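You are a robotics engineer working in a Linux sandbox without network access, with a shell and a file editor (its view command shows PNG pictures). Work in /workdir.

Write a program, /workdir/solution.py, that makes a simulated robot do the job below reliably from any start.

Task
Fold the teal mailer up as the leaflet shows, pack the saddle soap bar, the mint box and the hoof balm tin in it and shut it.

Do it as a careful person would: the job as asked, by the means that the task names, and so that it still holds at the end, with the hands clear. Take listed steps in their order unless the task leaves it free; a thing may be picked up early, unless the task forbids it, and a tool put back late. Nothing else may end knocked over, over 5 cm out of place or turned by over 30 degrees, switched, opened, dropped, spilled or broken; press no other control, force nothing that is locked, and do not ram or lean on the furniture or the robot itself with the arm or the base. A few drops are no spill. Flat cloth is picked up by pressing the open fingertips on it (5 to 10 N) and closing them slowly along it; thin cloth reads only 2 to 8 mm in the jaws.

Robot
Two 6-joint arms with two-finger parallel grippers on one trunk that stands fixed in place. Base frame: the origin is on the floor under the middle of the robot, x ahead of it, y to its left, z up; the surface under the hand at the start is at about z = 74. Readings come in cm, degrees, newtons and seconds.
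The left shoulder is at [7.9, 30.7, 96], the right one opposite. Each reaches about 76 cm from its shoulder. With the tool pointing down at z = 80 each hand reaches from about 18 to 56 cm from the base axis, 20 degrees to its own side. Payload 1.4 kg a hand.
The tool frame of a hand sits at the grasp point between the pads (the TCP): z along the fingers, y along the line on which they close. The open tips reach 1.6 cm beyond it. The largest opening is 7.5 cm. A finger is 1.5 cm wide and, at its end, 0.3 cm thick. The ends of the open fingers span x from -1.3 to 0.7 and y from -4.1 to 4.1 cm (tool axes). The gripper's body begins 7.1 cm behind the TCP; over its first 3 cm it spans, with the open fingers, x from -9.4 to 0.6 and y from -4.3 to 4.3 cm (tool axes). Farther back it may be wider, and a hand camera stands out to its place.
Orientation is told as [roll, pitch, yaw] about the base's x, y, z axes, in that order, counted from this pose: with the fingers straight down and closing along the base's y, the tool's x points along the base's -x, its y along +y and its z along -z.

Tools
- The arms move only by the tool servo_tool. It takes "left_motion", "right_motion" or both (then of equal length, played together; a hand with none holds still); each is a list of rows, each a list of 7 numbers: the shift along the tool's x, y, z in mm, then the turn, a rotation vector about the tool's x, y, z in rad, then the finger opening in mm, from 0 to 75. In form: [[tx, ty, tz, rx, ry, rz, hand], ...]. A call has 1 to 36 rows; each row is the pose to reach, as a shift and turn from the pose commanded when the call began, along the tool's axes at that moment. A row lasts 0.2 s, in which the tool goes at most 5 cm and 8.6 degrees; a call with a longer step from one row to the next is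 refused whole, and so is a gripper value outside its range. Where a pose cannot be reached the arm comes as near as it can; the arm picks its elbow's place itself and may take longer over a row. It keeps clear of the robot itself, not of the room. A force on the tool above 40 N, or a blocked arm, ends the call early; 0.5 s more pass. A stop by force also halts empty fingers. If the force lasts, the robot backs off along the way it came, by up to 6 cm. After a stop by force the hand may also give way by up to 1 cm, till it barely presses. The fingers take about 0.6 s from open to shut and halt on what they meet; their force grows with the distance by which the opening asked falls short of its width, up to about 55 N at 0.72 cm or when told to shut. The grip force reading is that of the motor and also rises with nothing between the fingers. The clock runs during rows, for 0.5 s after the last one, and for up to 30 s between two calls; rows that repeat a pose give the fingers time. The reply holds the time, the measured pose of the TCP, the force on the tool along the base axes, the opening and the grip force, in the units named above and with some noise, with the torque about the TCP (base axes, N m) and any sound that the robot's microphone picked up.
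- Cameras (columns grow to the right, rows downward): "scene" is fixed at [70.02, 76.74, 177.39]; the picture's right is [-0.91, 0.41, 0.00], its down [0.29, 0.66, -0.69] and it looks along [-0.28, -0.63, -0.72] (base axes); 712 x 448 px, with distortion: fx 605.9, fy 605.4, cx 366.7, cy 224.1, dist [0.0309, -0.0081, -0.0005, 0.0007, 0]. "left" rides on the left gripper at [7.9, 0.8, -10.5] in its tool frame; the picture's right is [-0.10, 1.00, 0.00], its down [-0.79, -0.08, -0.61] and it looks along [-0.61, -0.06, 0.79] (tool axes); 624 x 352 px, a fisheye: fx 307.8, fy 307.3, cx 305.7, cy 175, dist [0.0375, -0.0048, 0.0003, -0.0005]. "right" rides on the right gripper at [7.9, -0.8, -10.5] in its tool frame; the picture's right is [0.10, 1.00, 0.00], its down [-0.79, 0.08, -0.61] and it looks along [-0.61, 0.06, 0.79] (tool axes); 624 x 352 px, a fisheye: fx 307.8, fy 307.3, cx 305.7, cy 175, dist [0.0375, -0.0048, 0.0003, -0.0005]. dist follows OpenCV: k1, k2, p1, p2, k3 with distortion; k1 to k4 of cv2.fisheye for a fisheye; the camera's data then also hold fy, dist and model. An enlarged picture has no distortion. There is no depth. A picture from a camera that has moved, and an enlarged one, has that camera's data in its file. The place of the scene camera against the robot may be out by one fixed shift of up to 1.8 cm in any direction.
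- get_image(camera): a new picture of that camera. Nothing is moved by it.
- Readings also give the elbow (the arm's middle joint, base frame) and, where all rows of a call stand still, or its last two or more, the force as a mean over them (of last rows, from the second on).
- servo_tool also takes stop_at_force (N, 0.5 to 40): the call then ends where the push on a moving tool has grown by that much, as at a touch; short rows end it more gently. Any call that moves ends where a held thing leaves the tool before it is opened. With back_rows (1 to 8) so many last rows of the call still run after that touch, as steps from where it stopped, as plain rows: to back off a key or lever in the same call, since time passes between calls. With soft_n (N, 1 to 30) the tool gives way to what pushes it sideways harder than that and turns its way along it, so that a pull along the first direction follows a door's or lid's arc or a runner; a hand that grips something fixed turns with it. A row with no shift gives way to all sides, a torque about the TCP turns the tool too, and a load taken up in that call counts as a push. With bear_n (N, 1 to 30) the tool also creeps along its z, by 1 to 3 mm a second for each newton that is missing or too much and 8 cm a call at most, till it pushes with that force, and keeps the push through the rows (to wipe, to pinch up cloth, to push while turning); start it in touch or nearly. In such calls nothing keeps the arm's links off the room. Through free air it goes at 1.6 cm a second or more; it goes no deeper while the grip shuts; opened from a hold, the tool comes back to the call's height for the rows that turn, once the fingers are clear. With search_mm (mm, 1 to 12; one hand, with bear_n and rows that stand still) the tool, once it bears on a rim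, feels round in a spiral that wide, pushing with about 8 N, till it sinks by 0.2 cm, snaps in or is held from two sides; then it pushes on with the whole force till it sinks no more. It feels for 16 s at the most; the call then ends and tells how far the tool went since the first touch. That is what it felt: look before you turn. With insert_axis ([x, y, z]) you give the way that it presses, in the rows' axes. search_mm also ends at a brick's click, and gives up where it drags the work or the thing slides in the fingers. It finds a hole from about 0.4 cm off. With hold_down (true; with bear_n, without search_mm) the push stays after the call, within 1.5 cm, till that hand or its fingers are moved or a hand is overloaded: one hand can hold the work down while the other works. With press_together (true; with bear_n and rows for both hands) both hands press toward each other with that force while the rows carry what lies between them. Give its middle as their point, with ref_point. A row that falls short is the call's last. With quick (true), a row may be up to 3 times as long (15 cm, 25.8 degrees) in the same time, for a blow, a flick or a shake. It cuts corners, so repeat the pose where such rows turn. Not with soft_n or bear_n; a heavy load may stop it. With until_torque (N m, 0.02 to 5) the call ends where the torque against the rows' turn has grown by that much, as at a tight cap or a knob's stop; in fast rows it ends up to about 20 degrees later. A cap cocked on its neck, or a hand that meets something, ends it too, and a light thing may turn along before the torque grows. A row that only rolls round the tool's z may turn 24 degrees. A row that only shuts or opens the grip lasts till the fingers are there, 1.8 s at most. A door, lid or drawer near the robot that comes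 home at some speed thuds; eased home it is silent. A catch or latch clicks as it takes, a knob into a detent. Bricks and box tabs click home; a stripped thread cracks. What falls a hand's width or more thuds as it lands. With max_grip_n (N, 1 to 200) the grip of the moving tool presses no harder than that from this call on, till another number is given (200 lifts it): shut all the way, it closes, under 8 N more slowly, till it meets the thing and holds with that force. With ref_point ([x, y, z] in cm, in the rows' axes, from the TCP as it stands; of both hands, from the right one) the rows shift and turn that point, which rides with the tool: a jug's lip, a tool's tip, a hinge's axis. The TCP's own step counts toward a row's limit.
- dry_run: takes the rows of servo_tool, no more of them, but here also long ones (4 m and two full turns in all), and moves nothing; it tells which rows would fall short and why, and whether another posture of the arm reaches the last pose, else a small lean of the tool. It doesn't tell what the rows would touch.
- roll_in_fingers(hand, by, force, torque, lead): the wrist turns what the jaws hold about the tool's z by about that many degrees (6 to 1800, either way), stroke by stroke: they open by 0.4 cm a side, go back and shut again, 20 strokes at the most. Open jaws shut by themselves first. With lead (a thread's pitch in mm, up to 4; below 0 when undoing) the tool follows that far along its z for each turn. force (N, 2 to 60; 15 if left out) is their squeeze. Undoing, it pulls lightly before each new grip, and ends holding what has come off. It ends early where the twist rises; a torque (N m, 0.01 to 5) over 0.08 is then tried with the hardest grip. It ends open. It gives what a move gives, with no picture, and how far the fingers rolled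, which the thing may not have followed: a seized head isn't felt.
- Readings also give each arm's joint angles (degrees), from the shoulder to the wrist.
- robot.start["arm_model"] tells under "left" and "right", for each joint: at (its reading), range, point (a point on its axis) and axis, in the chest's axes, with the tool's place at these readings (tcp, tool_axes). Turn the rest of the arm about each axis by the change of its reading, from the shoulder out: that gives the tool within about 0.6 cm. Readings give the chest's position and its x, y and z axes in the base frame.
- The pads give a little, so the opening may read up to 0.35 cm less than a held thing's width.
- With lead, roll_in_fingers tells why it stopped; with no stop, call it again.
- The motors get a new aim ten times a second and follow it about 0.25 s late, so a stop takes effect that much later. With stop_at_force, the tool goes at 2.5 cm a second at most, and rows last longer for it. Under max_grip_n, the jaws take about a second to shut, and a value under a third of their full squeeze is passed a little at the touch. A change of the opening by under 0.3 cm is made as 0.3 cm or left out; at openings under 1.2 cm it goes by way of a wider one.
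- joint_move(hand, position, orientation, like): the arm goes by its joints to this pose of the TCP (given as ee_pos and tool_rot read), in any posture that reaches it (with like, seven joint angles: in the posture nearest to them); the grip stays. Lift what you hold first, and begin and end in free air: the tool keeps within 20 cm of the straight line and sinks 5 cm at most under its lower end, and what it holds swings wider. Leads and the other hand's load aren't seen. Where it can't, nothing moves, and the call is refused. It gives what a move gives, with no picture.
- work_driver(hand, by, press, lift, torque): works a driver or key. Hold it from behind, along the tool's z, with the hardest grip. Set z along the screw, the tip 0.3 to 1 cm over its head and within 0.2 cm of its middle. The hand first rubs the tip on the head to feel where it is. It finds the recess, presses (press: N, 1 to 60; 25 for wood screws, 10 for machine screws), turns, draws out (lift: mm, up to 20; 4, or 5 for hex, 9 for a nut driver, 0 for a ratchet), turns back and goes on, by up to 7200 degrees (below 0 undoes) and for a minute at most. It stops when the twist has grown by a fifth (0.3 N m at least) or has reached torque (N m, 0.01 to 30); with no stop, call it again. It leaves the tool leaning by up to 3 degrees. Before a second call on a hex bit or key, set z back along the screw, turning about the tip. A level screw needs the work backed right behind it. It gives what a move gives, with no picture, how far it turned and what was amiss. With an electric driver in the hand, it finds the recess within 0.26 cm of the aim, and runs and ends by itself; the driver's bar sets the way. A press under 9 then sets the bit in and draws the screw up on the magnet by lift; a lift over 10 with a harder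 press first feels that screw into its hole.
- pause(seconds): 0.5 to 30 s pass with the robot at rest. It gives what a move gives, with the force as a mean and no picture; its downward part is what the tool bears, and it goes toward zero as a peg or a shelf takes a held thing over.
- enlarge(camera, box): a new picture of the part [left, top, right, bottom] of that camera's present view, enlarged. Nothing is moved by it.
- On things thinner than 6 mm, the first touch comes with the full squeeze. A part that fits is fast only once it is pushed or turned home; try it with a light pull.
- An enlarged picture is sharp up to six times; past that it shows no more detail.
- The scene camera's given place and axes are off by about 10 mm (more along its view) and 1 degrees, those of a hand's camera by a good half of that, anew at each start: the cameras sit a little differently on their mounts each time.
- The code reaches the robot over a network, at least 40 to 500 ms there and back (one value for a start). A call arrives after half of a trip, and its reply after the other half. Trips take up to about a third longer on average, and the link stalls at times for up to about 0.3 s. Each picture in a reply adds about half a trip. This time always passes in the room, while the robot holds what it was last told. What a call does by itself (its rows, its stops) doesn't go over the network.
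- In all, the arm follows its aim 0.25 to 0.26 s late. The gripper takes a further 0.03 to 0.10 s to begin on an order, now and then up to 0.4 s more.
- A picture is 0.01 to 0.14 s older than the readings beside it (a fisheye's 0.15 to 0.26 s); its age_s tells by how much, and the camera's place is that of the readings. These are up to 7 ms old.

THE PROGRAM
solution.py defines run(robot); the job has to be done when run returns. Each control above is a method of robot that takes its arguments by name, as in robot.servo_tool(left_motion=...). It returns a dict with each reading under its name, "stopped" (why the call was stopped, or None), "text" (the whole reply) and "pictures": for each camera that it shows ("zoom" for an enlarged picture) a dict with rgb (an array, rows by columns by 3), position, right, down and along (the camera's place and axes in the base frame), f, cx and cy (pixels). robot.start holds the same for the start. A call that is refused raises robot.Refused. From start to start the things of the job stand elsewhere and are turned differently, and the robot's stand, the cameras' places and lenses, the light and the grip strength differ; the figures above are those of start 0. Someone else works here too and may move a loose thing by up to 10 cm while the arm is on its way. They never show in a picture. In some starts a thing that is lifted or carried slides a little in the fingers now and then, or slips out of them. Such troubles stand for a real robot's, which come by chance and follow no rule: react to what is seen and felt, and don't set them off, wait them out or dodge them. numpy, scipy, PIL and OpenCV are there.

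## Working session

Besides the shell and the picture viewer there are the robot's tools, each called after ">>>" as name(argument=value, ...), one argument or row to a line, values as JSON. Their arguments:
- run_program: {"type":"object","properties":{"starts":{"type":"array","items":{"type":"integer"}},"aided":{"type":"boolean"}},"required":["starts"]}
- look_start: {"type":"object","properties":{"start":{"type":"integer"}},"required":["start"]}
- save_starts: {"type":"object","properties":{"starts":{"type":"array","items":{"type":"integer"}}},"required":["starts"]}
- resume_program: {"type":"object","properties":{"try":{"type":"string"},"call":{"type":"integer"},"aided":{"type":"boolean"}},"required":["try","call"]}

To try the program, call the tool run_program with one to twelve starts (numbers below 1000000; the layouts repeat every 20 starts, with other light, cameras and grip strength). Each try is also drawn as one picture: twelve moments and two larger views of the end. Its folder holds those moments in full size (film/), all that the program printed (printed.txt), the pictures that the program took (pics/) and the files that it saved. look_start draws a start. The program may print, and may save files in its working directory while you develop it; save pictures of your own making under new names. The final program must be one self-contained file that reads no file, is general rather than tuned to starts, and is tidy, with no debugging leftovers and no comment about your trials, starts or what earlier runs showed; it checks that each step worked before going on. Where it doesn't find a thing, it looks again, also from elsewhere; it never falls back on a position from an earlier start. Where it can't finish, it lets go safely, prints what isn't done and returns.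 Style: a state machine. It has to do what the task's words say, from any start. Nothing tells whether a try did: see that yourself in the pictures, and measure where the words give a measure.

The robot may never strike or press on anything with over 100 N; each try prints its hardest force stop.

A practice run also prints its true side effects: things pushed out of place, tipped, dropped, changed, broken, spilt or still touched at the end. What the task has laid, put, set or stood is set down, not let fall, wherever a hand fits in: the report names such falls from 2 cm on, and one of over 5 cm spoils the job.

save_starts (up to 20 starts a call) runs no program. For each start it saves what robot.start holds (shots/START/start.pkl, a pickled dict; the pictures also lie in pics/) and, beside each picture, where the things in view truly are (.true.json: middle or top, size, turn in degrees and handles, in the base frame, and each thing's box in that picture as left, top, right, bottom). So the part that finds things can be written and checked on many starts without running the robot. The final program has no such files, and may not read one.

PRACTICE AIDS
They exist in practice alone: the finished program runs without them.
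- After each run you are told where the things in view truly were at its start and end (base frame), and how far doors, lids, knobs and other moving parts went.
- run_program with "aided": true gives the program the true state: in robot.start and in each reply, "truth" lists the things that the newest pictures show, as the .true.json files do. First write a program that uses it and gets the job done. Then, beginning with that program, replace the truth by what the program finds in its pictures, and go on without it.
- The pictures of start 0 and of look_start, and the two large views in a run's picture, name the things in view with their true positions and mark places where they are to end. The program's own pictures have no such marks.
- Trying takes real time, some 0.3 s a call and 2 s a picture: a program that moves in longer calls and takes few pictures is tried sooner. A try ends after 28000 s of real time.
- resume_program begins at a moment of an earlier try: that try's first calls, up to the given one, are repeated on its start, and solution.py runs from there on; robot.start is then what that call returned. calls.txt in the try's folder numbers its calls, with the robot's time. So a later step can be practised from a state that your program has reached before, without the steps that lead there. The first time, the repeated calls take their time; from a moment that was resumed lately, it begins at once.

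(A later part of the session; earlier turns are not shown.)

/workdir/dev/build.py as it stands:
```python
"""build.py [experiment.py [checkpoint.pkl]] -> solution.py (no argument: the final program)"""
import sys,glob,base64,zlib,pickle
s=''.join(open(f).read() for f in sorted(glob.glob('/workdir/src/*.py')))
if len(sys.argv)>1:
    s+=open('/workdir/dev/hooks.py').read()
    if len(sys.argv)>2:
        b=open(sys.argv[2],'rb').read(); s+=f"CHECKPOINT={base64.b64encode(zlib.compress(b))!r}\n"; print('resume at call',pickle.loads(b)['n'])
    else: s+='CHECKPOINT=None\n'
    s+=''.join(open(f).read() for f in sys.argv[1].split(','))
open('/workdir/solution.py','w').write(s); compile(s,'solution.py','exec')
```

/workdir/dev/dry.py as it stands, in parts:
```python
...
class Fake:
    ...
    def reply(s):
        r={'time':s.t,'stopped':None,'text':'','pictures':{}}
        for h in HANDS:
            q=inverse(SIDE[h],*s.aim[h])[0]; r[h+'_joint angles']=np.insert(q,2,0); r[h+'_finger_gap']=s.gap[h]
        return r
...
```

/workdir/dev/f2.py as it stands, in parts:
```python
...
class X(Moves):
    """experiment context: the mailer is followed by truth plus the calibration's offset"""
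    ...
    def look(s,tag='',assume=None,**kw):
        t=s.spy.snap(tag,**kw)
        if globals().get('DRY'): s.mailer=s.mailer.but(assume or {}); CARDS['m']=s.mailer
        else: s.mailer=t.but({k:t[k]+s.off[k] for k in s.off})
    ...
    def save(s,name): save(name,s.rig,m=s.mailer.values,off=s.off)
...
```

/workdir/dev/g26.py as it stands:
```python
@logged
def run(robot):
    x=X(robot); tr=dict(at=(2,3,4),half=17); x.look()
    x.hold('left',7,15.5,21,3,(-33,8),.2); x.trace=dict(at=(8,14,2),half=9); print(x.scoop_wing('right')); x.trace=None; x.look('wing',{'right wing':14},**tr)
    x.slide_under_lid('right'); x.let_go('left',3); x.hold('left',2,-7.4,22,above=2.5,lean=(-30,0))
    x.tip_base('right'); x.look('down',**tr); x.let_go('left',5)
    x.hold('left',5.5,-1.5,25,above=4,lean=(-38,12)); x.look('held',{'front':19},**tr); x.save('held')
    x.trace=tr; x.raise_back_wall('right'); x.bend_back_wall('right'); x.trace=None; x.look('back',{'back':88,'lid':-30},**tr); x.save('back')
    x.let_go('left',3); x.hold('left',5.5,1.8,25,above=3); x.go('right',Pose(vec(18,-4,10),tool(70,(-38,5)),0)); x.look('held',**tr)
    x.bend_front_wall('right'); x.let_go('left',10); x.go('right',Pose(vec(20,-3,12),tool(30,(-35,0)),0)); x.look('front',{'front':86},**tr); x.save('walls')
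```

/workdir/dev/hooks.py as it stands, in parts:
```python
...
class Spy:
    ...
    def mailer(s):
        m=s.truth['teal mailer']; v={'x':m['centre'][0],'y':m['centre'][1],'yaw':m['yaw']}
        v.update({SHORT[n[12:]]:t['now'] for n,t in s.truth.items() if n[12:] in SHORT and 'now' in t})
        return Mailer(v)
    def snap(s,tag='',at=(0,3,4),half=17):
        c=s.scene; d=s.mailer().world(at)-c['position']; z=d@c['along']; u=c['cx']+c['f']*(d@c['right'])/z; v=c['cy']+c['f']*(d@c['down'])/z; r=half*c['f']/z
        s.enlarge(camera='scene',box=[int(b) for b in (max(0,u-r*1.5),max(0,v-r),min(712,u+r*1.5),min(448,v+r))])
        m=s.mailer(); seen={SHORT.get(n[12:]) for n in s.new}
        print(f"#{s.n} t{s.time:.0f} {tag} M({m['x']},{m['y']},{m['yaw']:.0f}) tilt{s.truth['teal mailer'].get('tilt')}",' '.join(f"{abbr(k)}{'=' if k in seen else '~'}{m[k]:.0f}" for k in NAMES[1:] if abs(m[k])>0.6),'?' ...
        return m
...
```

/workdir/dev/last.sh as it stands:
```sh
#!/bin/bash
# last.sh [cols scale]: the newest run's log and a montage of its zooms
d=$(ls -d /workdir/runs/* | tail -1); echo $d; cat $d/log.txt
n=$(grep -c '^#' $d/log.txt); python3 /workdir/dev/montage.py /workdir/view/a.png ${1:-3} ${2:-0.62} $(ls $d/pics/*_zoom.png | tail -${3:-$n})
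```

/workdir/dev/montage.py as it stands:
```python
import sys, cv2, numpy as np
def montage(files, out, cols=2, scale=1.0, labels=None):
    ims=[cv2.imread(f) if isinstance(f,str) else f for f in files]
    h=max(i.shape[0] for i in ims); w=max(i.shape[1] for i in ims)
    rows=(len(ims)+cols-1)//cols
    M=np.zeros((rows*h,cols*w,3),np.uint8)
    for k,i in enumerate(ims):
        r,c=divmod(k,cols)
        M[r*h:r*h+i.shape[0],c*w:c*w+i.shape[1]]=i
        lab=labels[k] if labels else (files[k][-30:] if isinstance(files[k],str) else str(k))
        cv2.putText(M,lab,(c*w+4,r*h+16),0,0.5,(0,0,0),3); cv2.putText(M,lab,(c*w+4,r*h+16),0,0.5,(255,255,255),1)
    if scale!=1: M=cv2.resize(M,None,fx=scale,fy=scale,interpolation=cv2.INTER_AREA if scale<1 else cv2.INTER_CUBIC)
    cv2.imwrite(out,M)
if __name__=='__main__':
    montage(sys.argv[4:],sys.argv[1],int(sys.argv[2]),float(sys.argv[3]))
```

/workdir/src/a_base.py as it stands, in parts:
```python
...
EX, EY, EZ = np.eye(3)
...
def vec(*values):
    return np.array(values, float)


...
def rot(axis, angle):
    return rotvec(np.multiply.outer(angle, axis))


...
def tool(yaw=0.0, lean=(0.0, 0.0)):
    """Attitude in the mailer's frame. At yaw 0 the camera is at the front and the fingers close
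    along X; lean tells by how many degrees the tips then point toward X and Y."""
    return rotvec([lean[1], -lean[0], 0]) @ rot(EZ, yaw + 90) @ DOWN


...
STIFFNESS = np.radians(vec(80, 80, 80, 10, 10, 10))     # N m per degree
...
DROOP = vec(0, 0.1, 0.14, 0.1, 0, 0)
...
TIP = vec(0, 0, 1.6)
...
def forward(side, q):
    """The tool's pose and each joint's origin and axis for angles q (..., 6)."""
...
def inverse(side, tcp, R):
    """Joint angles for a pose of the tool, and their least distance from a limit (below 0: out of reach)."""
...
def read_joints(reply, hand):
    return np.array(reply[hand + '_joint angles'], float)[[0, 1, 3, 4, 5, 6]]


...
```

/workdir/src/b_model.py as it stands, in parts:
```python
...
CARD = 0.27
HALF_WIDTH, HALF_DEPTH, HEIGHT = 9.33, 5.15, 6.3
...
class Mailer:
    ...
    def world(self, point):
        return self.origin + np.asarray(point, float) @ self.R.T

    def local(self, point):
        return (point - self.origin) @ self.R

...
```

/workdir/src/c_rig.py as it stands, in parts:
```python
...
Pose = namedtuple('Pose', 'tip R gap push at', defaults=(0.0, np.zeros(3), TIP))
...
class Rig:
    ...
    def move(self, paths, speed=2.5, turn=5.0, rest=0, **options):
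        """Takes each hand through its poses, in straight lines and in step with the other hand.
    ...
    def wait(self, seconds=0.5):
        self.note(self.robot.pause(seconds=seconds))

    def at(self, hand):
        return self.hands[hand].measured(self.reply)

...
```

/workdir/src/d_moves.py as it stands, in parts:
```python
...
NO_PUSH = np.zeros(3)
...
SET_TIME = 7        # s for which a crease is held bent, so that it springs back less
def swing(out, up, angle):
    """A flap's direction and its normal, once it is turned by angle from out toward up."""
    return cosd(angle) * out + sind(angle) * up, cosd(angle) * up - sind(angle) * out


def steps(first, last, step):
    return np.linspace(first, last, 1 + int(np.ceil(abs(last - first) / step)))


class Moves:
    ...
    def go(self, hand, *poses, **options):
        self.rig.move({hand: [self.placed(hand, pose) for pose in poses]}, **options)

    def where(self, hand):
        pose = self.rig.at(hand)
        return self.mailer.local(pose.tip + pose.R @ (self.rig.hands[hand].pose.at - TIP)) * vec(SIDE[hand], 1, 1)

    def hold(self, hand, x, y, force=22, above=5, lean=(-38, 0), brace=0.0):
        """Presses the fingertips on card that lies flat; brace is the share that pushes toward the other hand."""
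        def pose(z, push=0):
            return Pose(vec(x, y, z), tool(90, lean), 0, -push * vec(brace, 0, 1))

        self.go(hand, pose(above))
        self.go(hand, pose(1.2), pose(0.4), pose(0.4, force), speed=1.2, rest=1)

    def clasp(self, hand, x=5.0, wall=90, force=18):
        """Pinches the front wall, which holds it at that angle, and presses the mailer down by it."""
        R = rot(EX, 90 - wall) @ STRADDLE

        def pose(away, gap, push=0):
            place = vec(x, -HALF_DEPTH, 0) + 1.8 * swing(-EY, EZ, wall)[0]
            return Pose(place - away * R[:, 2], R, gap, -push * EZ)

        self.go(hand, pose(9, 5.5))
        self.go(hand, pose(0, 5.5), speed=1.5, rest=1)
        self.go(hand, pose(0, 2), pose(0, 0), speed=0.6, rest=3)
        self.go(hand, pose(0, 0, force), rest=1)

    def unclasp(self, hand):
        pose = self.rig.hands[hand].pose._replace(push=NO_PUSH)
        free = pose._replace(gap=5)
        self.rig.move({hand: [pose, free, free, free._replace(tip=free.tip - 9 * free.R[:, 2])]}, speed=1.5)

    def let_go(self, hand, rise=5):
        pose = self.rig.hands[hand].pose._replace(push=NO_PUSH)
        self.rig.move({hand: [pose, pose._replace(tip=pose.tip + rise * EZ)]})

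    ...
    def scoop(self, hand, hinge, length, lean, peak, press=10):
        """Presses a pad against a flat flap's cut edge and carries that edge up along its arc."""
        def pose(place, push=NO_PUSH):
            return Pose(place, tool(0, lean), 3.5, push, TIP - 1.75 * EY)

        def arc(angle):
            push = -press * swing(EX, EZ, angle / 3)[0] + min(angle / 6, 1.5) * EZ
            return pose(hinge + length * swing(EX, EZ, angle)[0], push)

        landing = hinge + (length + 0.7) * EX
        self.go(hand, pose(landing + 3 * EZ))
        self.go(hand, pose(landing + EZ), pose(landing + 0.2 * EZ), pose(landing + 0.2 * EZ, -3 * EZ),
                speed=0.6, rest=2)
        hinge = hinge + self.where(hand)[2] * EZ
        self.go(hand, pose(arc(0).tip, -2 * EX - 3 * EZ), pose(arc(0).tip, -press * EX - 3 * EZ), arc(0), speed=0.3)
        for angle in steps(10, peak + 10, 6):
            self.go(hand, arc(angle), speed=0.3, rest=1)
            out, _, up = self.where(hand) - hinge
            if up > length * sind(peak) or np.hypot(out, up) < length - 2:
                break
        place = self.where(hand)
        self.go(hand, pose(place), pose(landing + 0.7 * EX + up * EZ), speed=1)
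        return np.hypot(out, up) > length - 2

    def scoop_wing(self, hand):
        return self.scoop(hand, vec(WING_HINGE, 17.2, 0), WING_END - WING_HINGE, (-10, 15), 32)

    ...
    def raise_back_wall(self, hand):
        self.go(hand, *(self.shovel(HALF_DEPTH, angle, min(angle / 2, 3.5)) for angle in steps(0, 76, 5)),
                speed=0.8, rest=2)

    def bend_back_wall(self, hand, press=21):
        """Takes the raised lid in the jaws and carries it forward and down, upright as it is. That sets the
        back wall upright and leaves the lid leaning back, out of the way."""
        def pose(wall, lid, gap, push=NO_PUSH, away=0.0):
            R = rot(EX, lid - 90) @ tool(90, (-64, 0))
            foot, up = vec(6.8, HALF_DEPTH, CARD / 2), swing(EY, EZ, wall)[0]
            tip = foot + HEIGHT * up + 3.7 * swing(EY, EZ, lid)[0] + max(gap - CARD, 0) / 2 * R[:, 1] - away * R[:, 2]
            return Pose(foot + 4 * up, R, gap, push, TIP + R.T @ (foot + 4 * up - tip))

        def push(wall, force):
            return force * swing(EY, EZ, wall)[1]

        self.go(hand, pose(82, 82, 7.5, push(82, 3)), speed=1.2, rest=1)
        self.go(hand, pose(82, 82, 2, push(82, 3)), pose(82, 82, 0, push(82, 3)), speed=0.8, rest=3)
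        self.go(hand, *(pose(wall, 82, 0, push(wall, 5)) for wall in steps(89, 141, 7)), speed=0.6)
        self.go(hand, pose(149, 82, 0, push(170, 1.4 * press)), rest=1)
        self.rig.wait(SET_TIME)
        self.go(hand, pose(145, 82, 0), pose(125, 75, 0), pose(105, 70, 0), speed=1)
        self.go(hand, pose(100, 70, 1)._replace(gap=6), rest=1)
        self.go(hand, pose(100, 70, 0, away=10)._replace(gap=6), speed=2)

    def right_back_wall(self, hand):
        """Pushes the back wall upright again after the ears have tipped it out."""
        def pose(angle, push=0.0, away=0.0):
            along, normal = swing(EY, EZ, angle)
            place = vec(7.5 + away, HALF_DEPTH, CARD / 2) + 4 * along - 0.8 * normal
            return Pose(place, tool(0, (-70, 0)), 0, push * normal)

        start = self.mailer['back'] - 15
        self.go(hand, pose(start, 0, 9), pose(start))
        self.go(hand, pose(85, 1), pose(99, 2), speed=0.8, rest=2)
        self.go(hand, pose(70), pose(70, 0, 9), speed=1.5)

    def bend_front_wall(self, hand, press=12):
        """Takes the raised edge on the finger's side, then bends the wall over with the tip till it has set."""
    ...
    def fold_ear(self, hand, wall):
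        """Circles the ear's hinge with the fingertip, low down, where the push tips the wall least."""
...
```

View /workdir/view/b.png

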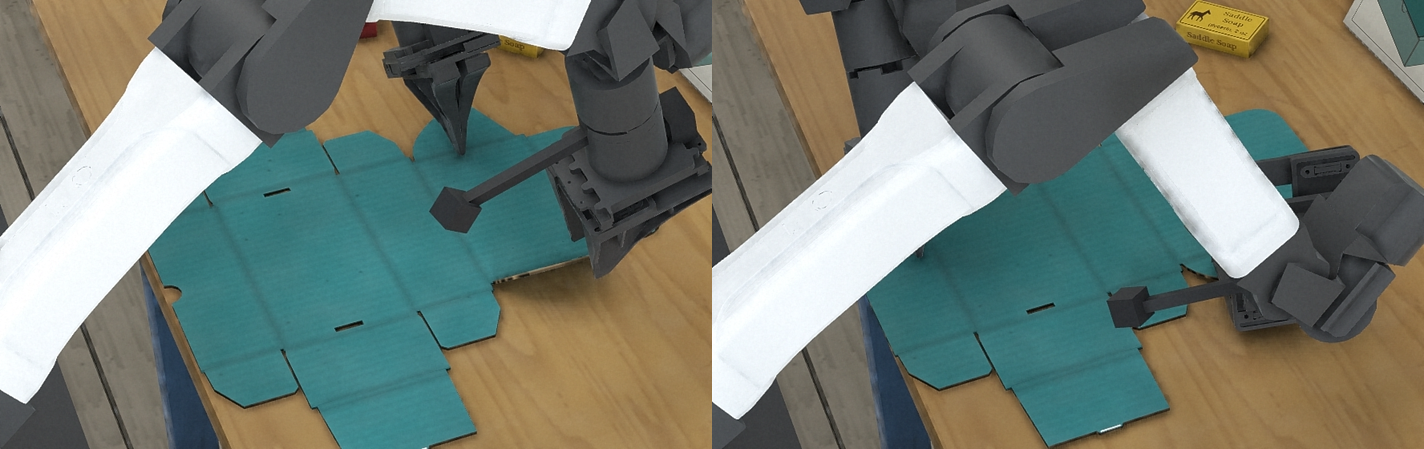

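```bash
cd /workdir
python3 - <<'E'
s=open('src/d_moves.py').read()
s=s.replace("swing(EX, EZ, angle / 3)[0]","swing(EX, EZ, angle / 2)[0]").replace("steps(10, peak + 10, 6)","steps(16, peak + 26, 5)")
s=s.replace('''        place = self.where(hand)
        self.go(hand, pose(place), pose(landing + 0.7 * EX + up * EZ), speed=1)
''','''        self.go(hand, pose(arc(peak).tip), pose(landing + 0.7 * EX + up * EZ), speed=1)
''').replace("(-10, 15), 32)","(-10, 15), 24)")
open('src/d_moves.py','w').write(s)
E
sed -i "s/x.slide_under_lid('right'); x.let_go/x.slide_under_lid('right'); print(x.where('right')); assert x.where('right')[0]<7.8; x.let_go/; s/x.look('down',\*\*tr);/x.look('down',{'front':19},**tr); assert x.mailer['front']>8;/" dev/g26.py
python3 dev/build.py dev/f2.py,dev/g26.py runs/017_start7/ck_cal.pkl; python3 dev/dry.py
```

```text
resume at call 41
time 128
okbend_back_wall:736 reach 4.6@5/6 r [ -1.  50.  69.  83.  27. -93.]
```

>>> resume_program(
  try="017_start7",
  call=41,
  aided=true,
)

```text
start 7: the program ran to its end; ended at 163 s after 40 calls; force stops 0; side effects: prize box is still touched; prize box lid is still touched; prize box right dust is still touched; prize box left dust is still touched; picture: runs/057_start7/film.png
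truly, at the start (base frame, cm): teal mailer middle [38.3, -1.0, 74.1], turned -90.0 degrees; saddle soap bar middle [64.7, 21.2, 74.9], turned -48.0 degrees; teal mailer inside top [38.7, -1.0, 74.3], turned -90.0 degrees; mint box middle [52.5, 30.1, 74.8], turned 78.0 degrees; hoof balm tin middle [36.5, -51.7, 74.9], turned 162.0 degrees; teal mailer right front ear middle [30.0, -12.2, 74.1], turned to -0.0 degrees (shut 90.0, open 0.0); teal mailer right outer wall middle [38.2, -13.5, 74.1], turned to -0.0 degrees (shut 90.0, open 0.0); teal mailer right wall top middle [38.2, -17.0, 74.1], turned to -0.0 degrees (shut 90.0, open 0.0); teal mailer left front ear middle [30.2, 10.3, 74.1], turned to -0.0 degrees (shut 90.0, open 0.0); teal mailer front wall middle [30.0, -1.0, 74.1], turned to 0.0 degrees (shut 90.0, open 0.0); teal mailer right inner wall middle [38.2, -20.4, 74.1], turned to -0.0 degrees (shut 90.0, open 0.0); teal mailer left outer wall middle [38.3, 11.5, 74.1], turned to -0.0 degrees (shut 90.0, open 0.0); teal mailer left wall top middle [38.3, 15.0, 74.1], turned to -0.0 degrees (shut 90.0, open 0.0); teal mailer left inner wall middle [38.4, 18.4, 74.1], turned to -0.0 degrees (shut 90.0, open 0.0); teal mailer right back ear middle [46.4, -12.3, 74.1], turned to 0.0 degrees (shut 90.0, open 0.0); teal mailer left back ear middle [46.5, 10.2, 74.1], turned to 0.0 degrees (shut 90.0, open 0.0)
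truly, at the end (base frame, cm): teal mailer middle [37.8, -0.5, 74.1], turned -91.0 degrees; saddle soap bar middle [64.7, 21.2, 74.9], turned -48.0 degrees; teal mailer inside top [38.2, -0.5, 74.3], turned -91.0 degrees; mint box middle [52.5, 30.1, 74.8], turned 78.0 degrees; hoof balm tin middle [36.5, -51.7, 74.9], turned 162.0 degrees; teal mailer right lid wing middle [37.6, -11.0, 81.3], turned to 3.0 degrees (shut 90.0, open 0.0); teal mailer right back ear middle [40.8, -10.2, 77.2], turned to -72.9 degrees (shut 90.0, open 0.0); teal mailer left outer wall middle [38.1, 12.0, 74.2], turned to 0.0 degrees (shut 90.0, open 0.0); teal mailer left back ear middle [41.2, 9.1, 77.2], turned to -72.9 degrees (shut 90.0, open 0.0); teal mailer left lid wing middle [38.5, 10.0, 81.3], turned to -7.6 degrees (shut 90.0, open 0.0); teal mailer left front ear middle [30.1, 10.9, 75.2], turned to 0.3 degrees (shut 90.0, open 0.0); teal mailer right outer wall middle [37.6, -13.0, 74.2], turned to 0.1 degrees (shut 90.0, open 0.0); teal mailer lid middle [38.0, -0.5, 81.3], turned to -78.9 degrees (shut 90.0, open 0.0); teal mailer back wall middle [40.0, -0.5, 75.3], turned to 158.9 degrees (shut 90.0, open 0.0); teal mailer front wall middle [29.8, -0.3, 75.2], turned to 19.4 degrees (shut 90.0, open 0.0); teal mailer left wall top middle [38.2, 15.5, 74.2], turned to 0.2 degrees (shut 90.0, open 0.0)
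truly, parts that move: teal mailer right front ear turns from 90 (shut) to 0 (open) degrees: -0 at the start, -0.9 to -0 on the way, 0 at the end; teal mailer right outer wall turns from 90 (shut) to 0 (open) degrees: -0 at the start, -0 to 3 on the way, 0.1 at the end; teal mailer right wall top turns from 90 (shut) to 0 (open) degrees: -0 at the start, -0 to -0 on the way, -0 at the end; teal mailer left front ear turns from 90 (shut) to 0 (open) degrees: -0 at the start, -0 to 1.5 on the way, 0.3 at the end; teal mailer front wall turns from 90 (shut) to 0 (open) degrees: 0 at the start, 0 to 55.5 on the way, 19.4 at the end; teal mailer right inner wall turns from 90 (shut) to 0 (open) degrees: -0 at the start, -0 to -0 on the way, -0 at the end; teal mailer left outer wall turns from 90 (shut) to 0 (open) degrees: -0 at the start, -0 to 3.2 on the way, 0 at the end; teal mailer left wall top turns from 90 (shut) to 0 (open) degrees: -0 at the start, -0 to 0.2 on the way, 0.2 at the end
```

```bash
cd /workdir; dev/last.sh 5 0.42 10
```

```text
/workdir/runs/057_start7
#42 t80  M(38.3,-1.0,-90) tilt0  ? back,lid,tuck
#47 t95 r[14.2 16.9  0.1] e[-0.  -0.3 -0.1] g3.54/0 M(38.3,-1.0,-90) tilt0  ? front
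#49 t98 r[13.1 16.9  0.2] e[-0.4 -0.3  0.1] g3.63/5 M(38.3,-1.0,-90) tilt0  ? front
#51 t101 r[13.  16.9  1.1] e[-0.2 -0.3 -0.5] g3.63/4 M(38.3,-1.0,-90) tilt0 rw=10 ? front
#53 t102 r[12.9 16.9  1.5] e[-0.2 -0.3 -0.5] g3.63/5 M(38.3,-1.0,-90) tilt0 rw=14 ? front
#55 t104 r[12.8 16.8  2. ] e[-0.2 -0.4 -0.4] g3.63/5 M(38.3,-1.0,-90) tilt0 rw=21 ? front
#57 t106 r[12.3 16.8  3.1] e[-0.5 -0.4  0.3] g3.60/4 M(38.3,-1.0,-90) tilt0 rw=37 ? front
True
#59 t109 wing M(38.3,-1.0,-90) tilt0 rw=15 ? front
[ 7.29 13.58  0.13]
#68 t134 down M(37.8,-0.3,-90) tilt15 front=16 lo=3 rw=16 ro=3 ? 
#72 t142 held M(38.1,-0.4,-90) tilt0 front=19 back=5 lid=-1 lbe=1 lo=1 rw=18 ro~3 ? 
saved held call 72
#74 t147 r[7.2 6.9 7.6] e[ 0.4 -0.2 -0.6] g7.50/1 M(38.0,-0.4,-90) tilt0 front=19 back=86 lbe=1 lo=1 rw=18 ? 
#76 t151 r[6.7 4.  3.6] e[-0.1 -1.7 -0.5] g7.50/0 M(38.0,-0.4,-90) tilt0 front=19 back=89 lid=2 lbe=1 lo=1 rw=16 ? 
#78 t154 r[6.8 4.9 4.4] e[-0.  -0.8  0.3] g0.27/10 M(37.9,-0.5,-91) tilt0 front=19 back=84 lid=-2 lbe=1 lo=1 rw=3 ? 
#80 t159 r[6.7 4.7 5. ] e[-0.1  2.6  2.3] g0.33/13 M(37.9,-0.5,-91) tilt0 front=19 back=105 lid=-14 lbe=1 lw=1 lo=1 rw=3 ? 
   ! 81 stopped in row 12 (right hand): the arm was blocked; the commanded pose is now the measured one []
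9, 82, 0, push(170, 1.4 * press)), rest=1)
    ~~~~~~~^^^^^^^^^^^^^^^^^^^^^^^^^^^^^^^^^^^^^^^^^^^^^^^^^^^^^^^^
  File "solution.py", line 918, in go
    super().go(hand,*poses,**o)
    ~~~~~~~~~~^^^^^^^^^^^^^^^^^
  File "solution.py", line 612, in go
    self.rig.move({hand: [self.placed(hand, pose) for pose in poses]}, **options)
    ~~~~~~~~~~~~~^^^^^^^^^^^^^^^^^^^^^^^^^^^^^^^^^^^^^^^^^^^^^^^^^^^^^^^^^^^^^^^^
  File "solution.py", line 525, in move
    self.play({hand: poses + poses[-1:] * rest for hand, poses in steps.items()}, **options)
    ~~~~~~~~~^^^^^^^^^^^^^^^^^^^^^^^^^^^^^^^^^^^^^^^^^^^^^^^^^^^^^^^^^^^^^^^^^^^^^^^^^^^^^^^
  File "solution.py", line 533, in play
    aims = self.send(aims, options)
  File "solution.py", line 561, in send
    raise Setback(trouble)
<run_path>.Setback: stopped in row 12 (right hand): the arm was blocked; the commanded pose is now the measured one
```

View /workdir/view/a.png

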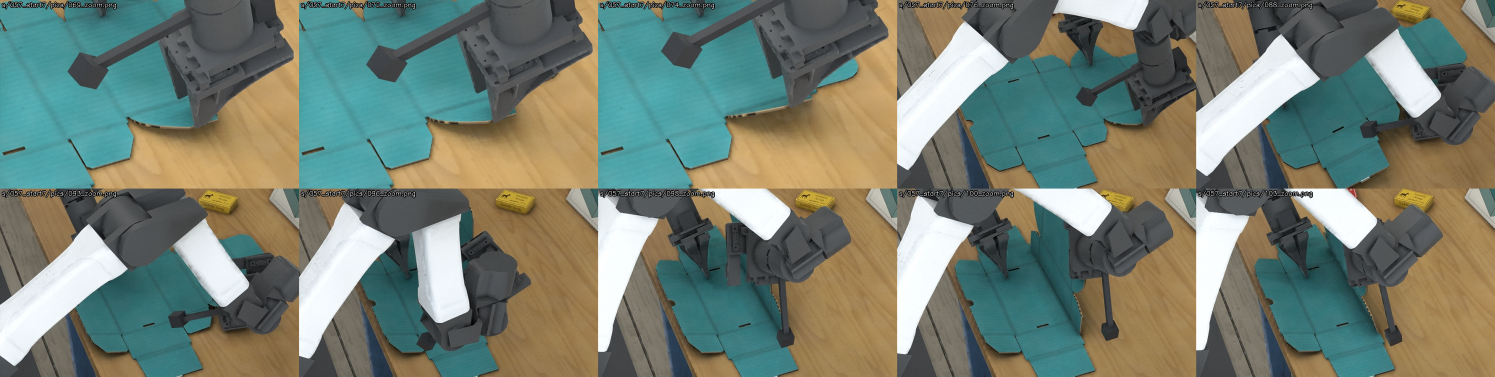

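```bash
cd /workdir
cat >> dev/f2.py <<'E'
def wrench(x,h,about=None):
    a=x.rig.hands[h]; q=read_joints(x.rig.reply,h); qa=inverse(a.side,a.aim.tip,a.aim.R)[0]; d=qa-q+DROOP; tq=STIFFNESS*(d-a.lead); c=forward(a.side,q)
    p=c.tcp+c.R@TIP if about is None else x.mailer.world(about)
    J=np.c_[np.cross(c.axes,p-c.origins)/100,c.axes]; w=np.linalg.solve(J,tq)
    return f"F{(w[:3]@x.mailer.R).round(1)} M{(100*w[3:]@x.mailer.R).round(0)}"
E
cat > dev/g29.py <<'E'
@logged
def run(robot):
    x=X(robot); tr=dict(at=(0,3,6),half=13); x.look(); hand='right'
    x.raise_back_wall('right')
    def pose(wall, lid, gap, push=NO_PUSH, away=0.0):
        R = rot(EX, lid - 90) @ tool(90, (-64, 0))
        foot, up = vec(6.8, HALF_DEPTH, CARD / 2), swing(EY, EZ, wall)[0]
        tip = foot + HEIGHT * up + 3.7 * swing(EY, EZ, lid)[0] + max(gap - CARD, 0) / 2 * R[:, 1] - away * R[:, 2]
        return Pose(foot + 4 * up, R, gap, push, TIP + R.T @ (foot + 4 * up - tip))
    def push(wall, force): return force * swing(EY, EZ, wall)[1]
    def show(tag):
        p=x.rig.at(hand); lid=np.degrees(np.arctan2(*(x.mailer.R.T@p.R[:,1]*vec(1,-1,1))[[1,2]]))
        x.spy.snap(f"{tag} tip{x.mailer.local(p.tip).round(1)} roll{lid:.0f} g{p.gap}/{x.rig.reply.get('right_finger_force',0)} {wrench(x,hand,(6.8,5.15,0))}",**tr)
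    show('raised')
    x.go(hand, pose(82, 82, 7.5, push(82, 1)), speed=1.2, rest=1); show('pre')
    x.go(hand, pose(82, 82, 2, push(82, 1)), speed=.8); x.go(hand, pose(82, 82, 0, push(82, 1)), speed=2, rest=3); show('shut'); print(x.rig.reply['text'][:1200])
    x.save('clasped')
    for w,l,f in ((95,80,5),(105,75,6),(115,75,7),(125,75,7),(135,75,7),(143,75,8),(146,75,11)):
        x.go(hand,pose(w,l,0,push(w+15,f)),speed=.6,rest=2); show(f'{w}/{f}')
E
python3 dev/build.py dev/f2.py,dev/g29.py runs/057_start7/ck_held.pkl; python3 dev/dry.py
```

```text
resume at call 72
time 22
ok
```

>>> resume_program(
  try="057_start7",
  call=72,
  aided=true,
)

```text
start 7: the program ran to its end; ended at 170 s after 22 calls; force stops 0; side effects: prize box is still touched; prize box lid is still touched; prize box right dust is still touched; picture: runs/058_start7/film.png
truly, at the start (base frame, cm): teal mailer middle [38.3, -1.0, 74.1], turned -90.0 degrees; saddle soap bar middle [64.7, 21.2, 74.9], turned -48.0 degrees; teal mailer inside top [38.7, -1.0, 74.3], turned -90.0 degrees; mint box middle [52.5, 30.1, 74.8], turned 78.0 degrees; hoof balm tin middle [36.5, -51.7, 74.9], turned 162.0 degrees; teal mailer right front ear middle [30.0, -12.2, 74.1], turned to -0.0 degrees (shut 90.0, open 0.0); teal mailer right outer wall middle [38.2, -13.5, 74.1], turned to -0.0 degrees (shut 90.0, open 0.0); teal mailer right wall top middle [38.2, -17.0, 74.1], turned to -0.0 degrees (shut 90.0, open 0.0); teal mailer left front ear middle [30.2, 10.3, 74.1], turned to -0.0 degrees (shut 90.0, open 0.0); teal mailer front wall middle [30.0, -1.0, 74.1], turned to 0.0 degrees (shut 90.0, open 0.0); teal mailer right inner wall middle [38.2, -20.4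, 74.1], turned to -0.0 degrees (shut 90.0, open 0.0); teal mailer left outer wall middle [38.3, 11.5, 74.1], turned to -0.0 degrees (shut 90.0, open 0.0); teal mailer left wall top middle [38.3, 15.0, 74.1], turned to -0.0 degrees (shut 90.0, open 0.0); teal mailer left inner wall middle [38.4, 18.4, 74.1], turned to -0.0 degrees (shut 90.0, open 0.0); teal mailer right back ear middle [46.4, -12.3, 74.1], turned to 0.0 degrees (shut 90.0, open 0.0); teal mailer left back ear middle [46.5, 10.2, 74.1], turned to 0.0 degrees (shut 90.0, open 0.0)
truly, at the end (base frame, cm): teal mailer middle [38.0, -0.5, 74.1], turned -90.0 degrees; saddle soap bar middle [64.7, 21.2, 74.9], turned -48.0 degrees; teal mailer inside top [38.4, -0.5, 74.3], turned -90.0 degrees; mint box middle [52.5, 30.1, 74.8], turned 78.0 degrees; hoof balm tin middle [36.5, -51.7, 74.9], turned 162.0 degrees; teal mailer right lid wing middle [39.0, -11.0, 82.8], turned to 3.4 degrees (shut 90.0, open 0.0); teal mailer left outer wall middle [38.1, 12.0, 74.1], turned to 0.0 degrees (shut 90.0, open 0.0); teal mailer left back ear middle [41.2, 10.7, 76.5], turned to -17.7 degrees (shut 90.0, open 0.0); teal mailer left front ear middle [30.1, 10.9, 75.2], turned to 0.3 degrees (shut 90.0, open 0.0); teal mailer right back ear middle [41.0, -11.6, 76.5], turned to -17.7 degrees (shut 90.0, open 0.0); teal mailer lid middle [39.3, -0.5, 82.8], turned to -66.6 degrees (shut 90.0, open 0.0); teal mailer left lid wing middle [39.3, 10.0, 82.8], turned to 1.2 degrees (shut 90.0, open 0.0); teal mailer back wall middle [40.6, -0.5, 76.1], turned to 143.1 degrees (shut 90.0, open 0.0); teal mailer front wall middle [29.9, -0.4, 75.2], turned to 19.4 degrees (shut 90.0, open 0.0); teal mailer left wall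 top middle [38.1, 15.5, 74.2], turned to 0.2 degrees (shut 90.0, open 0.0); teal mailer right outer wall middle [37.9, -13.0, 74.2], turned to 0.0 degrees (shut 90.0, open 0.0)
truly, parts that move: teal mailer right front ear turns from 90 (shut) to 0 (open) degrees: -0 at the start, -0.9 to -0 on the way, 0 at the end; teal mailer right outer wall turns from 90 (shut) to 0 (open) degrees: -0 at the start, -0 to 3 on the way, 0 at the end; teal mailer right wall top turns from 90 (shut) to 0 (open) degrees: -0 at the start, -0 to -0 on the way, -0 at the end; teal mailer left front ear turns from 90 (shut) to 0 (open) degrees: -0 at the start, -0 to 1.5 on the way, 0.3 at the end; teal mailer front wall turns from 90 (shut) to 0 (open) degrees: 0 at the start, 0 to 55.5 on the way, 19.4 at the end; teal mailer right inner wall turns from 90 (shut) to 0 (open) degrees: -0 at the start, -0 to -0 on the way, -0 at the end; teal mailer left outer wall turns from 90 (shut) to 0 (open) degrees: -0 at the start, -0 to 3.2 on the way, 0 at the end; teal mailer left wall top turns from 90 (shut) to 0 (open) degrees: -0 at the start, -0 to 0.2 on the way, 0.2 at the end
```

```bash
cd /workdir; dev/last.sh 5 0.42 10
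```

```text
/workdir/runs/058_start7
#73 t143  M(38.1,-0.4,-90) tilt0 front=19 back=5 lid=-1 lbe=1 lo=1 rw=18 ro~3 ? 
#75 t148 raised tip[ 6.3  4.9 10.5] roll34 g7.5/0.9 F[-2.8 -4.3  3. ] M[ 35. -32. -46.] M(38.0,-0.4,-90) tilt0 front=19 back=86 lbe=1 lo=1 rw=18 ? 
#77 t152 pre tip[ 6.8  3.  10.3] roll82 g7.5/0.4 F[-0.7 -4.9  1.5] M[ 113.  -20. -105.] M(38.0,-0.4,-90) tilt0 front=19 back=81 lid=2 lbe=1 lo=1 rw=16 ? 
#80 t155 shut tip[ 6.9  6.7 10.2] roll82 g0.24/51.1 F[-0.2  0.1 -1.1] M[-27.  16.  29.] M(38.0,-0.4,-90) tilt0 front=19 back=80 lid=3 lbe=1 lo=1 rw=3 ? 
time: 155.2
left_ee_pos: [34.67, 6.8, 75.26]
left_tool_rot: [12.2, -38.1, -95.2]
left_contact_force: [-3.4, 1.8, 30.7]
left_mean force: [-3.96, 3.01, 30.5]
left_torque: [-0.06, -0.13, 0.01]
left_finger_gap: 0.0
left_finger_force: 35.3
left_joint angles: [32.4, 28.4, 0.0, 136.6, -16.0, 64.0, -51.2]
left_elbow: [18.3, 22.19, 119.19]
right_ee_pos: [44.66, -9.01, 85.17]
right_tool_rot: [27.4, -61.5, 63.3]
right_contact_force: [-3.1, 0.7, 1.5]
right_mean force: [-3.31, 0.95, 1.81]
right_torque: [-0.16, -0.01, -0.14]
right_finger_gap: 0.24
right_finger_force: 51.1
right_joint angles: [10.9, 37.9, 0.0, 98.4, 28.9, 26.0, -59.6]
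right_elbow: [23.89, -26.49, 116.8]
right joints allow a turn about the tool's z of: [190.0, -50.0]
chest position: [-0.02, -0.02, 95.99]
chest axes: [[1.0, 0.0, 0.0004], [0.0, 1.0, 0.0], [-0.0004, 0.0, 1.0]]
saved clasped call 80
#82 t157 95/5 tip[ 7.   5.3 10.2] roll80 g0.24/51.5 F[-0.1 -1.9 -2.9] M[-58.  15.  81.] M(38.0,-0.4,-90) tilt0 front=19 back=91 lid=-9 lbe=1 lo=1 rw=3 ? 
#84 t159 105/6 tip[ 6.9  5.3 10.1] roll77 g0.24/51.2 F[ 0.7 -5.1 -4.8] M[ 0. 53. 32.] M(38.0,-0.5,-90) tilt0 front=19 back=91 lid=-12 lbe=1 lo=1 rw=3 ? 
#86 t161 115/7 tip[7.  3.6 9.7] roll76 g0.24/50.5 F[ 2.1  5.  -6.7] M[-266.   48.  326.] M(38.0,-0.5,-90) tilt0 front=19 back=109 lid=-31 lbe=1 lw=1 lo=1 rw=3 ? 
#88 t163 125/7 tip[6.9 1.9 8.7] roll74 g0.24/51.3 F[ 0.8  0.4 -5.7] M[-90.  17. 138.] M(38.0,-0.5,-90) tilt0 front=19 back=129 lid=-54 lbe=1 lw=1 rw=3 ? tuck
#90 t165 135/7 tip[7.  1.4 8.2] roll74 g0.24/51.1 F[ 1.6  2.3 -7.2] M[-116.   36.  198.] M(38.0,-0.5,-90) tilt0 front=19 back=136 lid=-60 lbe=-2 lw=1 rbe=-2 rw=3 ? tuck
#92 t167 143/8 tip[7.  1.1 7.7] roll75 g0.24/50.8 F[  1.3   3.8 -10.4] M[-133.   58.  224.] M(38.0,-0.5,-90) tilt0 front=19 back=140 lid=-63 lbe=-10 lw=1 rbe=-10 rw=3 ? tuck
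#94 t169 146/11 tip[7.1 0.9 7.4] roll75 g0.24/51.0 F[  2.1   5.4 -13.7] M[-174.   72.  296.] M(38.0,-0.5,-90) tilt0 front=19 back=143 lid=-66 lbe=-17 lw=1 rbe=-17 rw=3 ? tuck
```

View /workdir/view/a.png

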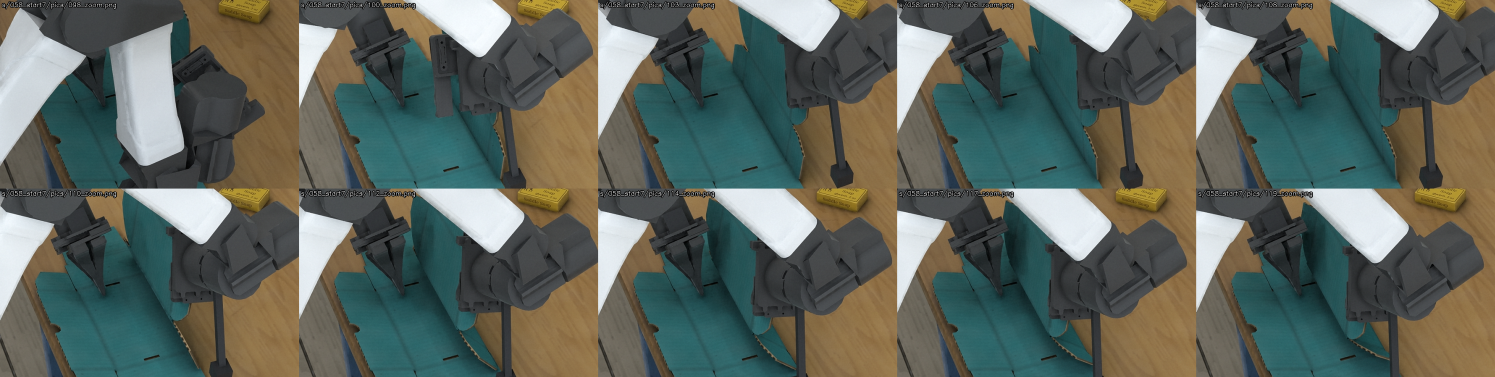

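```bash
cd /workdir
python3 - <<'E'
s=open('src/d_moves.py').read()
a=s.index("        def push(wall, force):\n            return force * swing(EY, EZ, wall)[1]"); b=s.index('    def right_back_wall')
s=s[:a]+'''        def carry(wall, force):
            return pose(wall, 75, 0, force * swing(EY, EZ, wall + 15)[1])

        self.go(hand, pose(82, 82, 7.5, -EY), pose(82, 82, 2, -EY), speed=1.2, rest=1)
        self.shut(hand)
        self.go(hand, *(carry(wall, 7) for wall in steps(95, 140, 7)), carry(148, press), speed=0.5, rest=1)
        self.rig.wait(SET_TIME)
        self.go(hand, *(carry(wall, 0) for wall in steps(145, 100, 15)), speed=1)
        self.go(hand, pose(100, 75, 1)._replace(gap=7.5), rest=1)
        self.go(hand, pose(100, 82, 1, away=9)._replace(gap=7.5), speed=2)

'''+s[b:]
s=s.replace("def bend_back_wall(self, hand, press=21):","def bend_back_wall(self, hand, press=15):")
s=s.replace('''    def hold(self, hand,''','''    def shut(self, hand):
        """Shuts the jaws where they are and gives the width that they hold."""
        self.rig.move({hand: [self.rig.hands[hand].pose._replace(gap=0)]}, speed=4, rest=3)
        return self.rig.at(hand).gap

    def hold(self, hand,''')
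s=s.replace('''        self.go(hand, pose(0, 5.5), speed=1.5, rest=1)
        self.go(hand, pose(0, 2), pose(0, 0), speed=0.6, rest=3)
''','''        self.go(hand, pose(0, 5.5), pose(0, 2), speed=1.2)
        self.shut(hand)
''')
open('src/d_moves.py','w').write(s)
E
cat dev/g20.py dev/g21.py | cut -c1-260
cat > dev/g30.py <<'E'
@logged
def run(robot):
    x=X(robot); tr=dict(at=(2,3,4),half=17); x.look()
    x.raise_back_wall('right'); x.bend_back_wall('right'); x.look('back',{'back':88,'lid':-43},**tr); x.save('back')
    x.let_go('left',3); x.hold('left',5.5,1.8,25,above=3); x.go('right',Pose(vec(20,2,14),tool(80,(-45,5)),0),Pose(vec(16,-11,9),tool(90,(-38,5)),0)); x.look('held',**tr)
    x.bend_front_wall('right'); x.let_go('left',10); x.go('right',Pose(vec(20,-3,12),tool(30,(-35,0)),0)); x.look('front',{'front':86},**tr); x.save('walls')
    x.clasp('right',5,90); x.go('left',Pose(vec(22,0,9),tool(0,(-50,0)),0)); x.look('clasped',{'front':90},**tr)
    x.fold_ear('left','front'); x.fold_ear('left','back'); x.go('left',Pose(vec(22,0,12),tool(30,(-40,0)),0)); x.look('left ears',**tr)
    x.unclasp('right'); x.go('right',Pose(vec(22,-2,12),tool(30,(-40,0)),0)); x.clasp('left',5,90); x.look('clasped',{'front':90},**tr); x.save('left_ears')
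    x.fold_ear('right','front'); x.fold_ear('right','back'); x.look('right ears',**tr); x.right_back_wall('right'); x.look('upright',**tr); x.save('ears')
E
python3 dev/build.py dev/f2.py,dev/g30.py runs/057_start7/ck_held.pkl; CARDS='lid,tuck,right wing,left wing' python3 dev/dry.py
```

```text
@logged
def run(robot):
    x=X(robot); tr=dict(at=(9,0,4),half=14)
    x.go('right',Pose(vec(22,0,8),tool(0,(-30,15)),4)); x.scoop_side('right'); x.look('',{'right inner':12},**tr)
    x.raise_side('right'); x.look('',{'right outer':47,'right top':15,'right inner':15},**tr); x.save('raised'); x.trace=dict(at=(7,0,4),half=9)
    x.roll_side('right'); x.look('',{'right outer':90,'right top':90,'right inner':90},**tr); x.save('rolled')
@logged
def run(robot):
    x=X(robot); hand='right'; tr=dict(at=(7,0,4),half=11)
    def pose(outer, inner, load=1.0, away=0.0):
        place = x.side_wall(outer, inner, np.interp(inner, (200, 225, 250, 270), (1.5, 2.3, 3.6, 4.6)))[0]
        lean = min((270 - inner) / 2, 60)
        gap = (HALF_WIDTH + CARD / 2 - place[0]) / cosd(lean) if inner >= 150 else 3.4
        push = vec(np.interp(inner, (100, 150, 180, 225, 270), (-1.3, 0, 0.7, 0.7, -0.7)), 0, np.interp(inner, (115, 150, 225, 270), (0, -6, -5, -2)))
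        return Pose(place + away * EX, rot(EY, lean) @ tool(0, (0, 35)), gap, load * push, TIP + gap / 2 * EY)
    x.go(hand, pose(48, 75, 0, 4), rest=1)
    x.go(hand, pose(48, 75, 0), pose(70, 95), pose(89, 115), speed=1.2, rest=2)
    x.go(hand, *(pose(90, inner) for inner in steps(122, 262, 8)), speed=0.6, turn=4, rest=2)
    def P(z,gap,f=0,y=.5,lean=35): return Pose(vec(EAR_HINGE,y,z),tool(0,(0,lean)),gap,-f*EZ)
    x.go(hand,P(2.5,1.3),rest=3); x.look('pinched',{'back':80},**tr)
    x.unclasp('left'); x.go('left',Pose(vec(20,0,12),tool(0,(-45,0)),0))
    b=x.behind_back_wall; x.go('left', b(70, 0, 19, 1), b(70, 0, 7, 1)); x.go('left', b(82, 0.5), b(92, 1.2), speed=0.8, rest=3); x.look('upright',**tr); x.save('pinched')
    x.go(hand,P(5.2,1.5),rest=2); x.look('high',**tr)
    x.go(hand,P(5.2,.8),rest=3); x.look('squeeze',**tr)
    x.go(hand,P(4.5,.8,14),rest=3); x.look(f'14 {x.where(hand)}',**tr)
    x.go(hand,P(2.5,.8,14),speed=.5,rest=3); x.look(f'14 {x.where(hand)}',**tr)
    x.go(hand,P(2.5,1.3),P(2.5,1.3,0,3.2,48),rest=2); x.look('lean',**tr)
    x.go(hand,P(1,1.3,6,3.2,48),speed=.5,rest=2); x.look(f'palm {x.where(hand)}',**tr)
    x.go(hand,P(1,1.3,14,3.2,48),speed=.5,rest=2); x.look(f'palm {x.where(hand)}',**tr)
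    x.go(hand,P(1,0,14,3.2,48),speed=.5,rest=4); x.look(f'shut {x.where(hand)}',**tr)
    x.go(hand,P(2,3.5,0,3.2,48),rest=4); x.look(f'open',**tr)
resume at call 72
time 170
okraise_back_wall:719 card -0.1@0/19 rfinger/right wing
hold:629 card 0.3@2/14 lbody/left wing
bend_front_wall:768 platform 1.3@14/16 rbody
let_go:651 card 0.3@0/14 lbody/left wing
fold_ear:802 card 0.2@14/16 rbody/right wing
fold_ear:804 card 0.3@1/12 rbody/right wing
```

>>> resume_program(
  try="057_start7",
  call=72,
  aided=true,
)

```text
start 7: the program ran to its end; ended at 330 s after 63 calls; force stops 0; side effects: prize box front is still touched; picture: runs/059_start7/film.png
truly, at the start (base frame, cm): teal mailer middle [38.3, -1.0, 74.1], turned -90.0 degrees; saddle soap bar middle [64.7, 21.2, 74.9], turned -48.0 degrees; teal mailer inside top [38.7, -1.0, 74.3], turned -90.0 degrees; mint box middle [52.5, 30.1, 74.8], turned 78.0 degrees; hoof balm tin middle [36.5, -51.7, 74.9], turned 162.0 degrees; teal mailer right front ear middle [30.0, -12.2, 74.1], turned to -0.0 degrees (shut 90.0, open 0.0); teal mailer right outer wall middle [38.2, -13.5, 74.1], turned to -0.0 degrees (shut 90.0, open 0.0); teal mailer right wall top middle [38.2, -17.0, 74.1], turned to -0.0 degrees (shut 90.0, open 0.0); teal mailer left front ear middle [30.2, 10.3, 74.1], turned to -0.0 degrees (shut 90.0, open 0.0); teal mailer front wall middle [30.0, -1.0, 74.1], turned to 0.0 degrees (shut 90.0, open 0.0); teal mailer right inner wall middle [38.2, -20.4, 74.1], turned to -0.0 degrees (shut 90.0, open 0.0); teal mailer left outer wall middle [38.3, 11.5, 74.1], turned to -0.0 degrees (shut 90.0, open 0.0); teal mailer left wall top middle [38.3, 15.0, 74.1], turned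 to -0.0 degrees (shut 90.0, open 0.0); teal mailer left inner wall middle [38.4, 18.4, 74.1], turned to -0.0 degrees (shut 90.0, open 0.0); teal mailer right back ear middle [46.4, -12.3, 74.1], turned to 0.0 degrees (shut 90.0, open 0.0); teal mailer left back ear middle [46.5, 10.2, 74.1], turned to 0.0 degrees (shut 90.0, open 0.0)
truly, at the end (base frame, cm): teal mailer middle [39.4, -0.1, 74.3], turned -87.0 degrees; saddle soap bar middle [64.7, 21.2, 74.9], turned -48.0 degrees; teal mailer inside top [39.8, -0.1, 74.4], turned -87.0 degrees; mint box middle [52.5, 30.1, 74.8], turned 78.0 degrees; hoof balm tin middle [36.5, -51.7, 74.9], turned 162.0 degrees; teal mailer left front ear middle [36.1, 8.7, 77.2], turned to 89.3 degrees (shut 90.0, open 0.0); teal mailer front wall middle [34.3, -0.4, 77.3], turned to 90.7 degrees (shut 90.0, open 0.0); teal mailer right inner wall middle [40.4, -19.5, 74.4], turned to -0.0 degrees (shut 90.0, open 0.0); teal mailer right wall top middle [40.2, -16.1, 74.3], turned to -0.0 degrees (shut 90.0, open 0.0); teal mailer right back ear middle [47.2, -10.6, 76.9], turned to -35.1 degrees (shut 90.0, open 0.0); teal mailer left outer wall middle [38.8, 12.4, 74.3], turned to 0.7 degrees (shut 90.0, open 0.0); teal mailer right outer wall middle [40.1, -12.6, 74.3], turned to 0.6 degrees (shut 90.0, open 0.0); teal mailer left back ear middle [42.8, 8.8, 77.9], turned to 95.2 degrees (shut 90.0, open 0.0); teal mailer right lid wing middle [50.7, -10.0, 83.6], turned to 11.9 degrees (shut 90.0, open 0.0); teal mailer left wall top middle [38.6, 15.8, 74.3], turned to 0.2 degrees (shut 90.0, open 0.0); teal mailer back wall middle [45.4, 0.2, 77.4], turned to 73.2 degrees (shut 90.0, open 0.0)
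truly, parts that move: teal mailer right front ear turns from 90 (shut) to 0 (open) degrees: -0 at the start, -29.8 to 170.6 on the way, 98.8 at the end; teal mailer right outer wall turns from 90 (shut) to 0 (open) degrees: -0 at the start, -0 to 0.6 on the way, 0.6 at the end; teal mailer right wall top turns from 90 (shut) to 0 (open) degrees: -0 at the start, -0 to -0 on the way, -0 at the end; teal mailer left front ear turns from 90 (shut) to 0 (open) degrees: -0 at the start, -29.8 to 162.8 on the way, 89.3 at the end; teal mailer front wall turns from 90 (shut) to 0 (open) degrees: 0 at the start, 0 to 147.5 on the way, 90.7 at the end; teal mailer right inner wall turns from 90 (shut) to 0 (open) degrees: -0 at the start, -0 to -0 on the way, -0 at the end; teal mailer left outer wall turns from 90 (shut) to 0 (open) degrees: -0 at the start, -0 to 0.8 on the way, 0.7 at the end; teal mailer left wall top turns from 90 (shut) to 0 (open) degrees: -0 at the start, -0 to 0.2 on the way, 0.2 at the end
```

```bash
cd /workdir; dev/last.sh 5 0.42 10
```

```text
/workdir/runs/059_start7
#73 t143  M(38.1,-0.4,-90) tilt0 front=19 back=5 lid=-1 lbe=1 lo=1 rw=18 ro~3 ? 
#82 t173 back M(38.0,-0.5,-91) tilt0 front=19 back=87 lid=-38 lbe=-34 rbe=-34 rw=12 ro~3 ? tuck
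saved back call 82
#87 t184 held M(38.0,-0.5,-90) tilt0 front=19 back=87 lid=-38 lbe=-34 rbe~-34 rw~12 ro~3 ? tuck
#95 t216 front M(38.1,-0.5,-90) tilt0 front=87 back=86 lid=-38 lfe=-14 lbe=-34 rfe=-14 rbe~-34 rw~12 ro~3 ? 
saved walls call 95
#101 t233 clasped M(38.3,-0.5,-91) tilt0 front=89 back=86 lid~-38 lfe=-14 lbe~-34 rfe=-14 rbe=-34 rw~12 ? lid,tuck
#113 t269 left ears M(38.3,-0.5,-91) tilt0 front=90 back=78 lid~-38 lfe=94 lbe~-34 rfe=-14 rbe=-33 rw~12 ? lid,tuck
#120 t289 clasped M(38.8,-0.6,-91) tilt0 front=89 back=78 lid~-38 lfe=89 lbe=95 rfe=-14 rbe~-33 rw~12 ? lid,tuck
saved left_ears call 120
#131 t323 right ears M(38.8,-0.5,-91) tilt1 front=90 back=79 lid~-38 lfe=89 lbe=95 rfe=99 rbe=-45 rw~12 ? lid,tuck
#135 t330 upright M(39.4,-0.1,-87) tilt1 front=91 back=73 lid~-38 lfe=89 lbe=95 lo=1 rfe~99 rbe=-35 rw=12 ? lid,tuck
saved ears call 135
```

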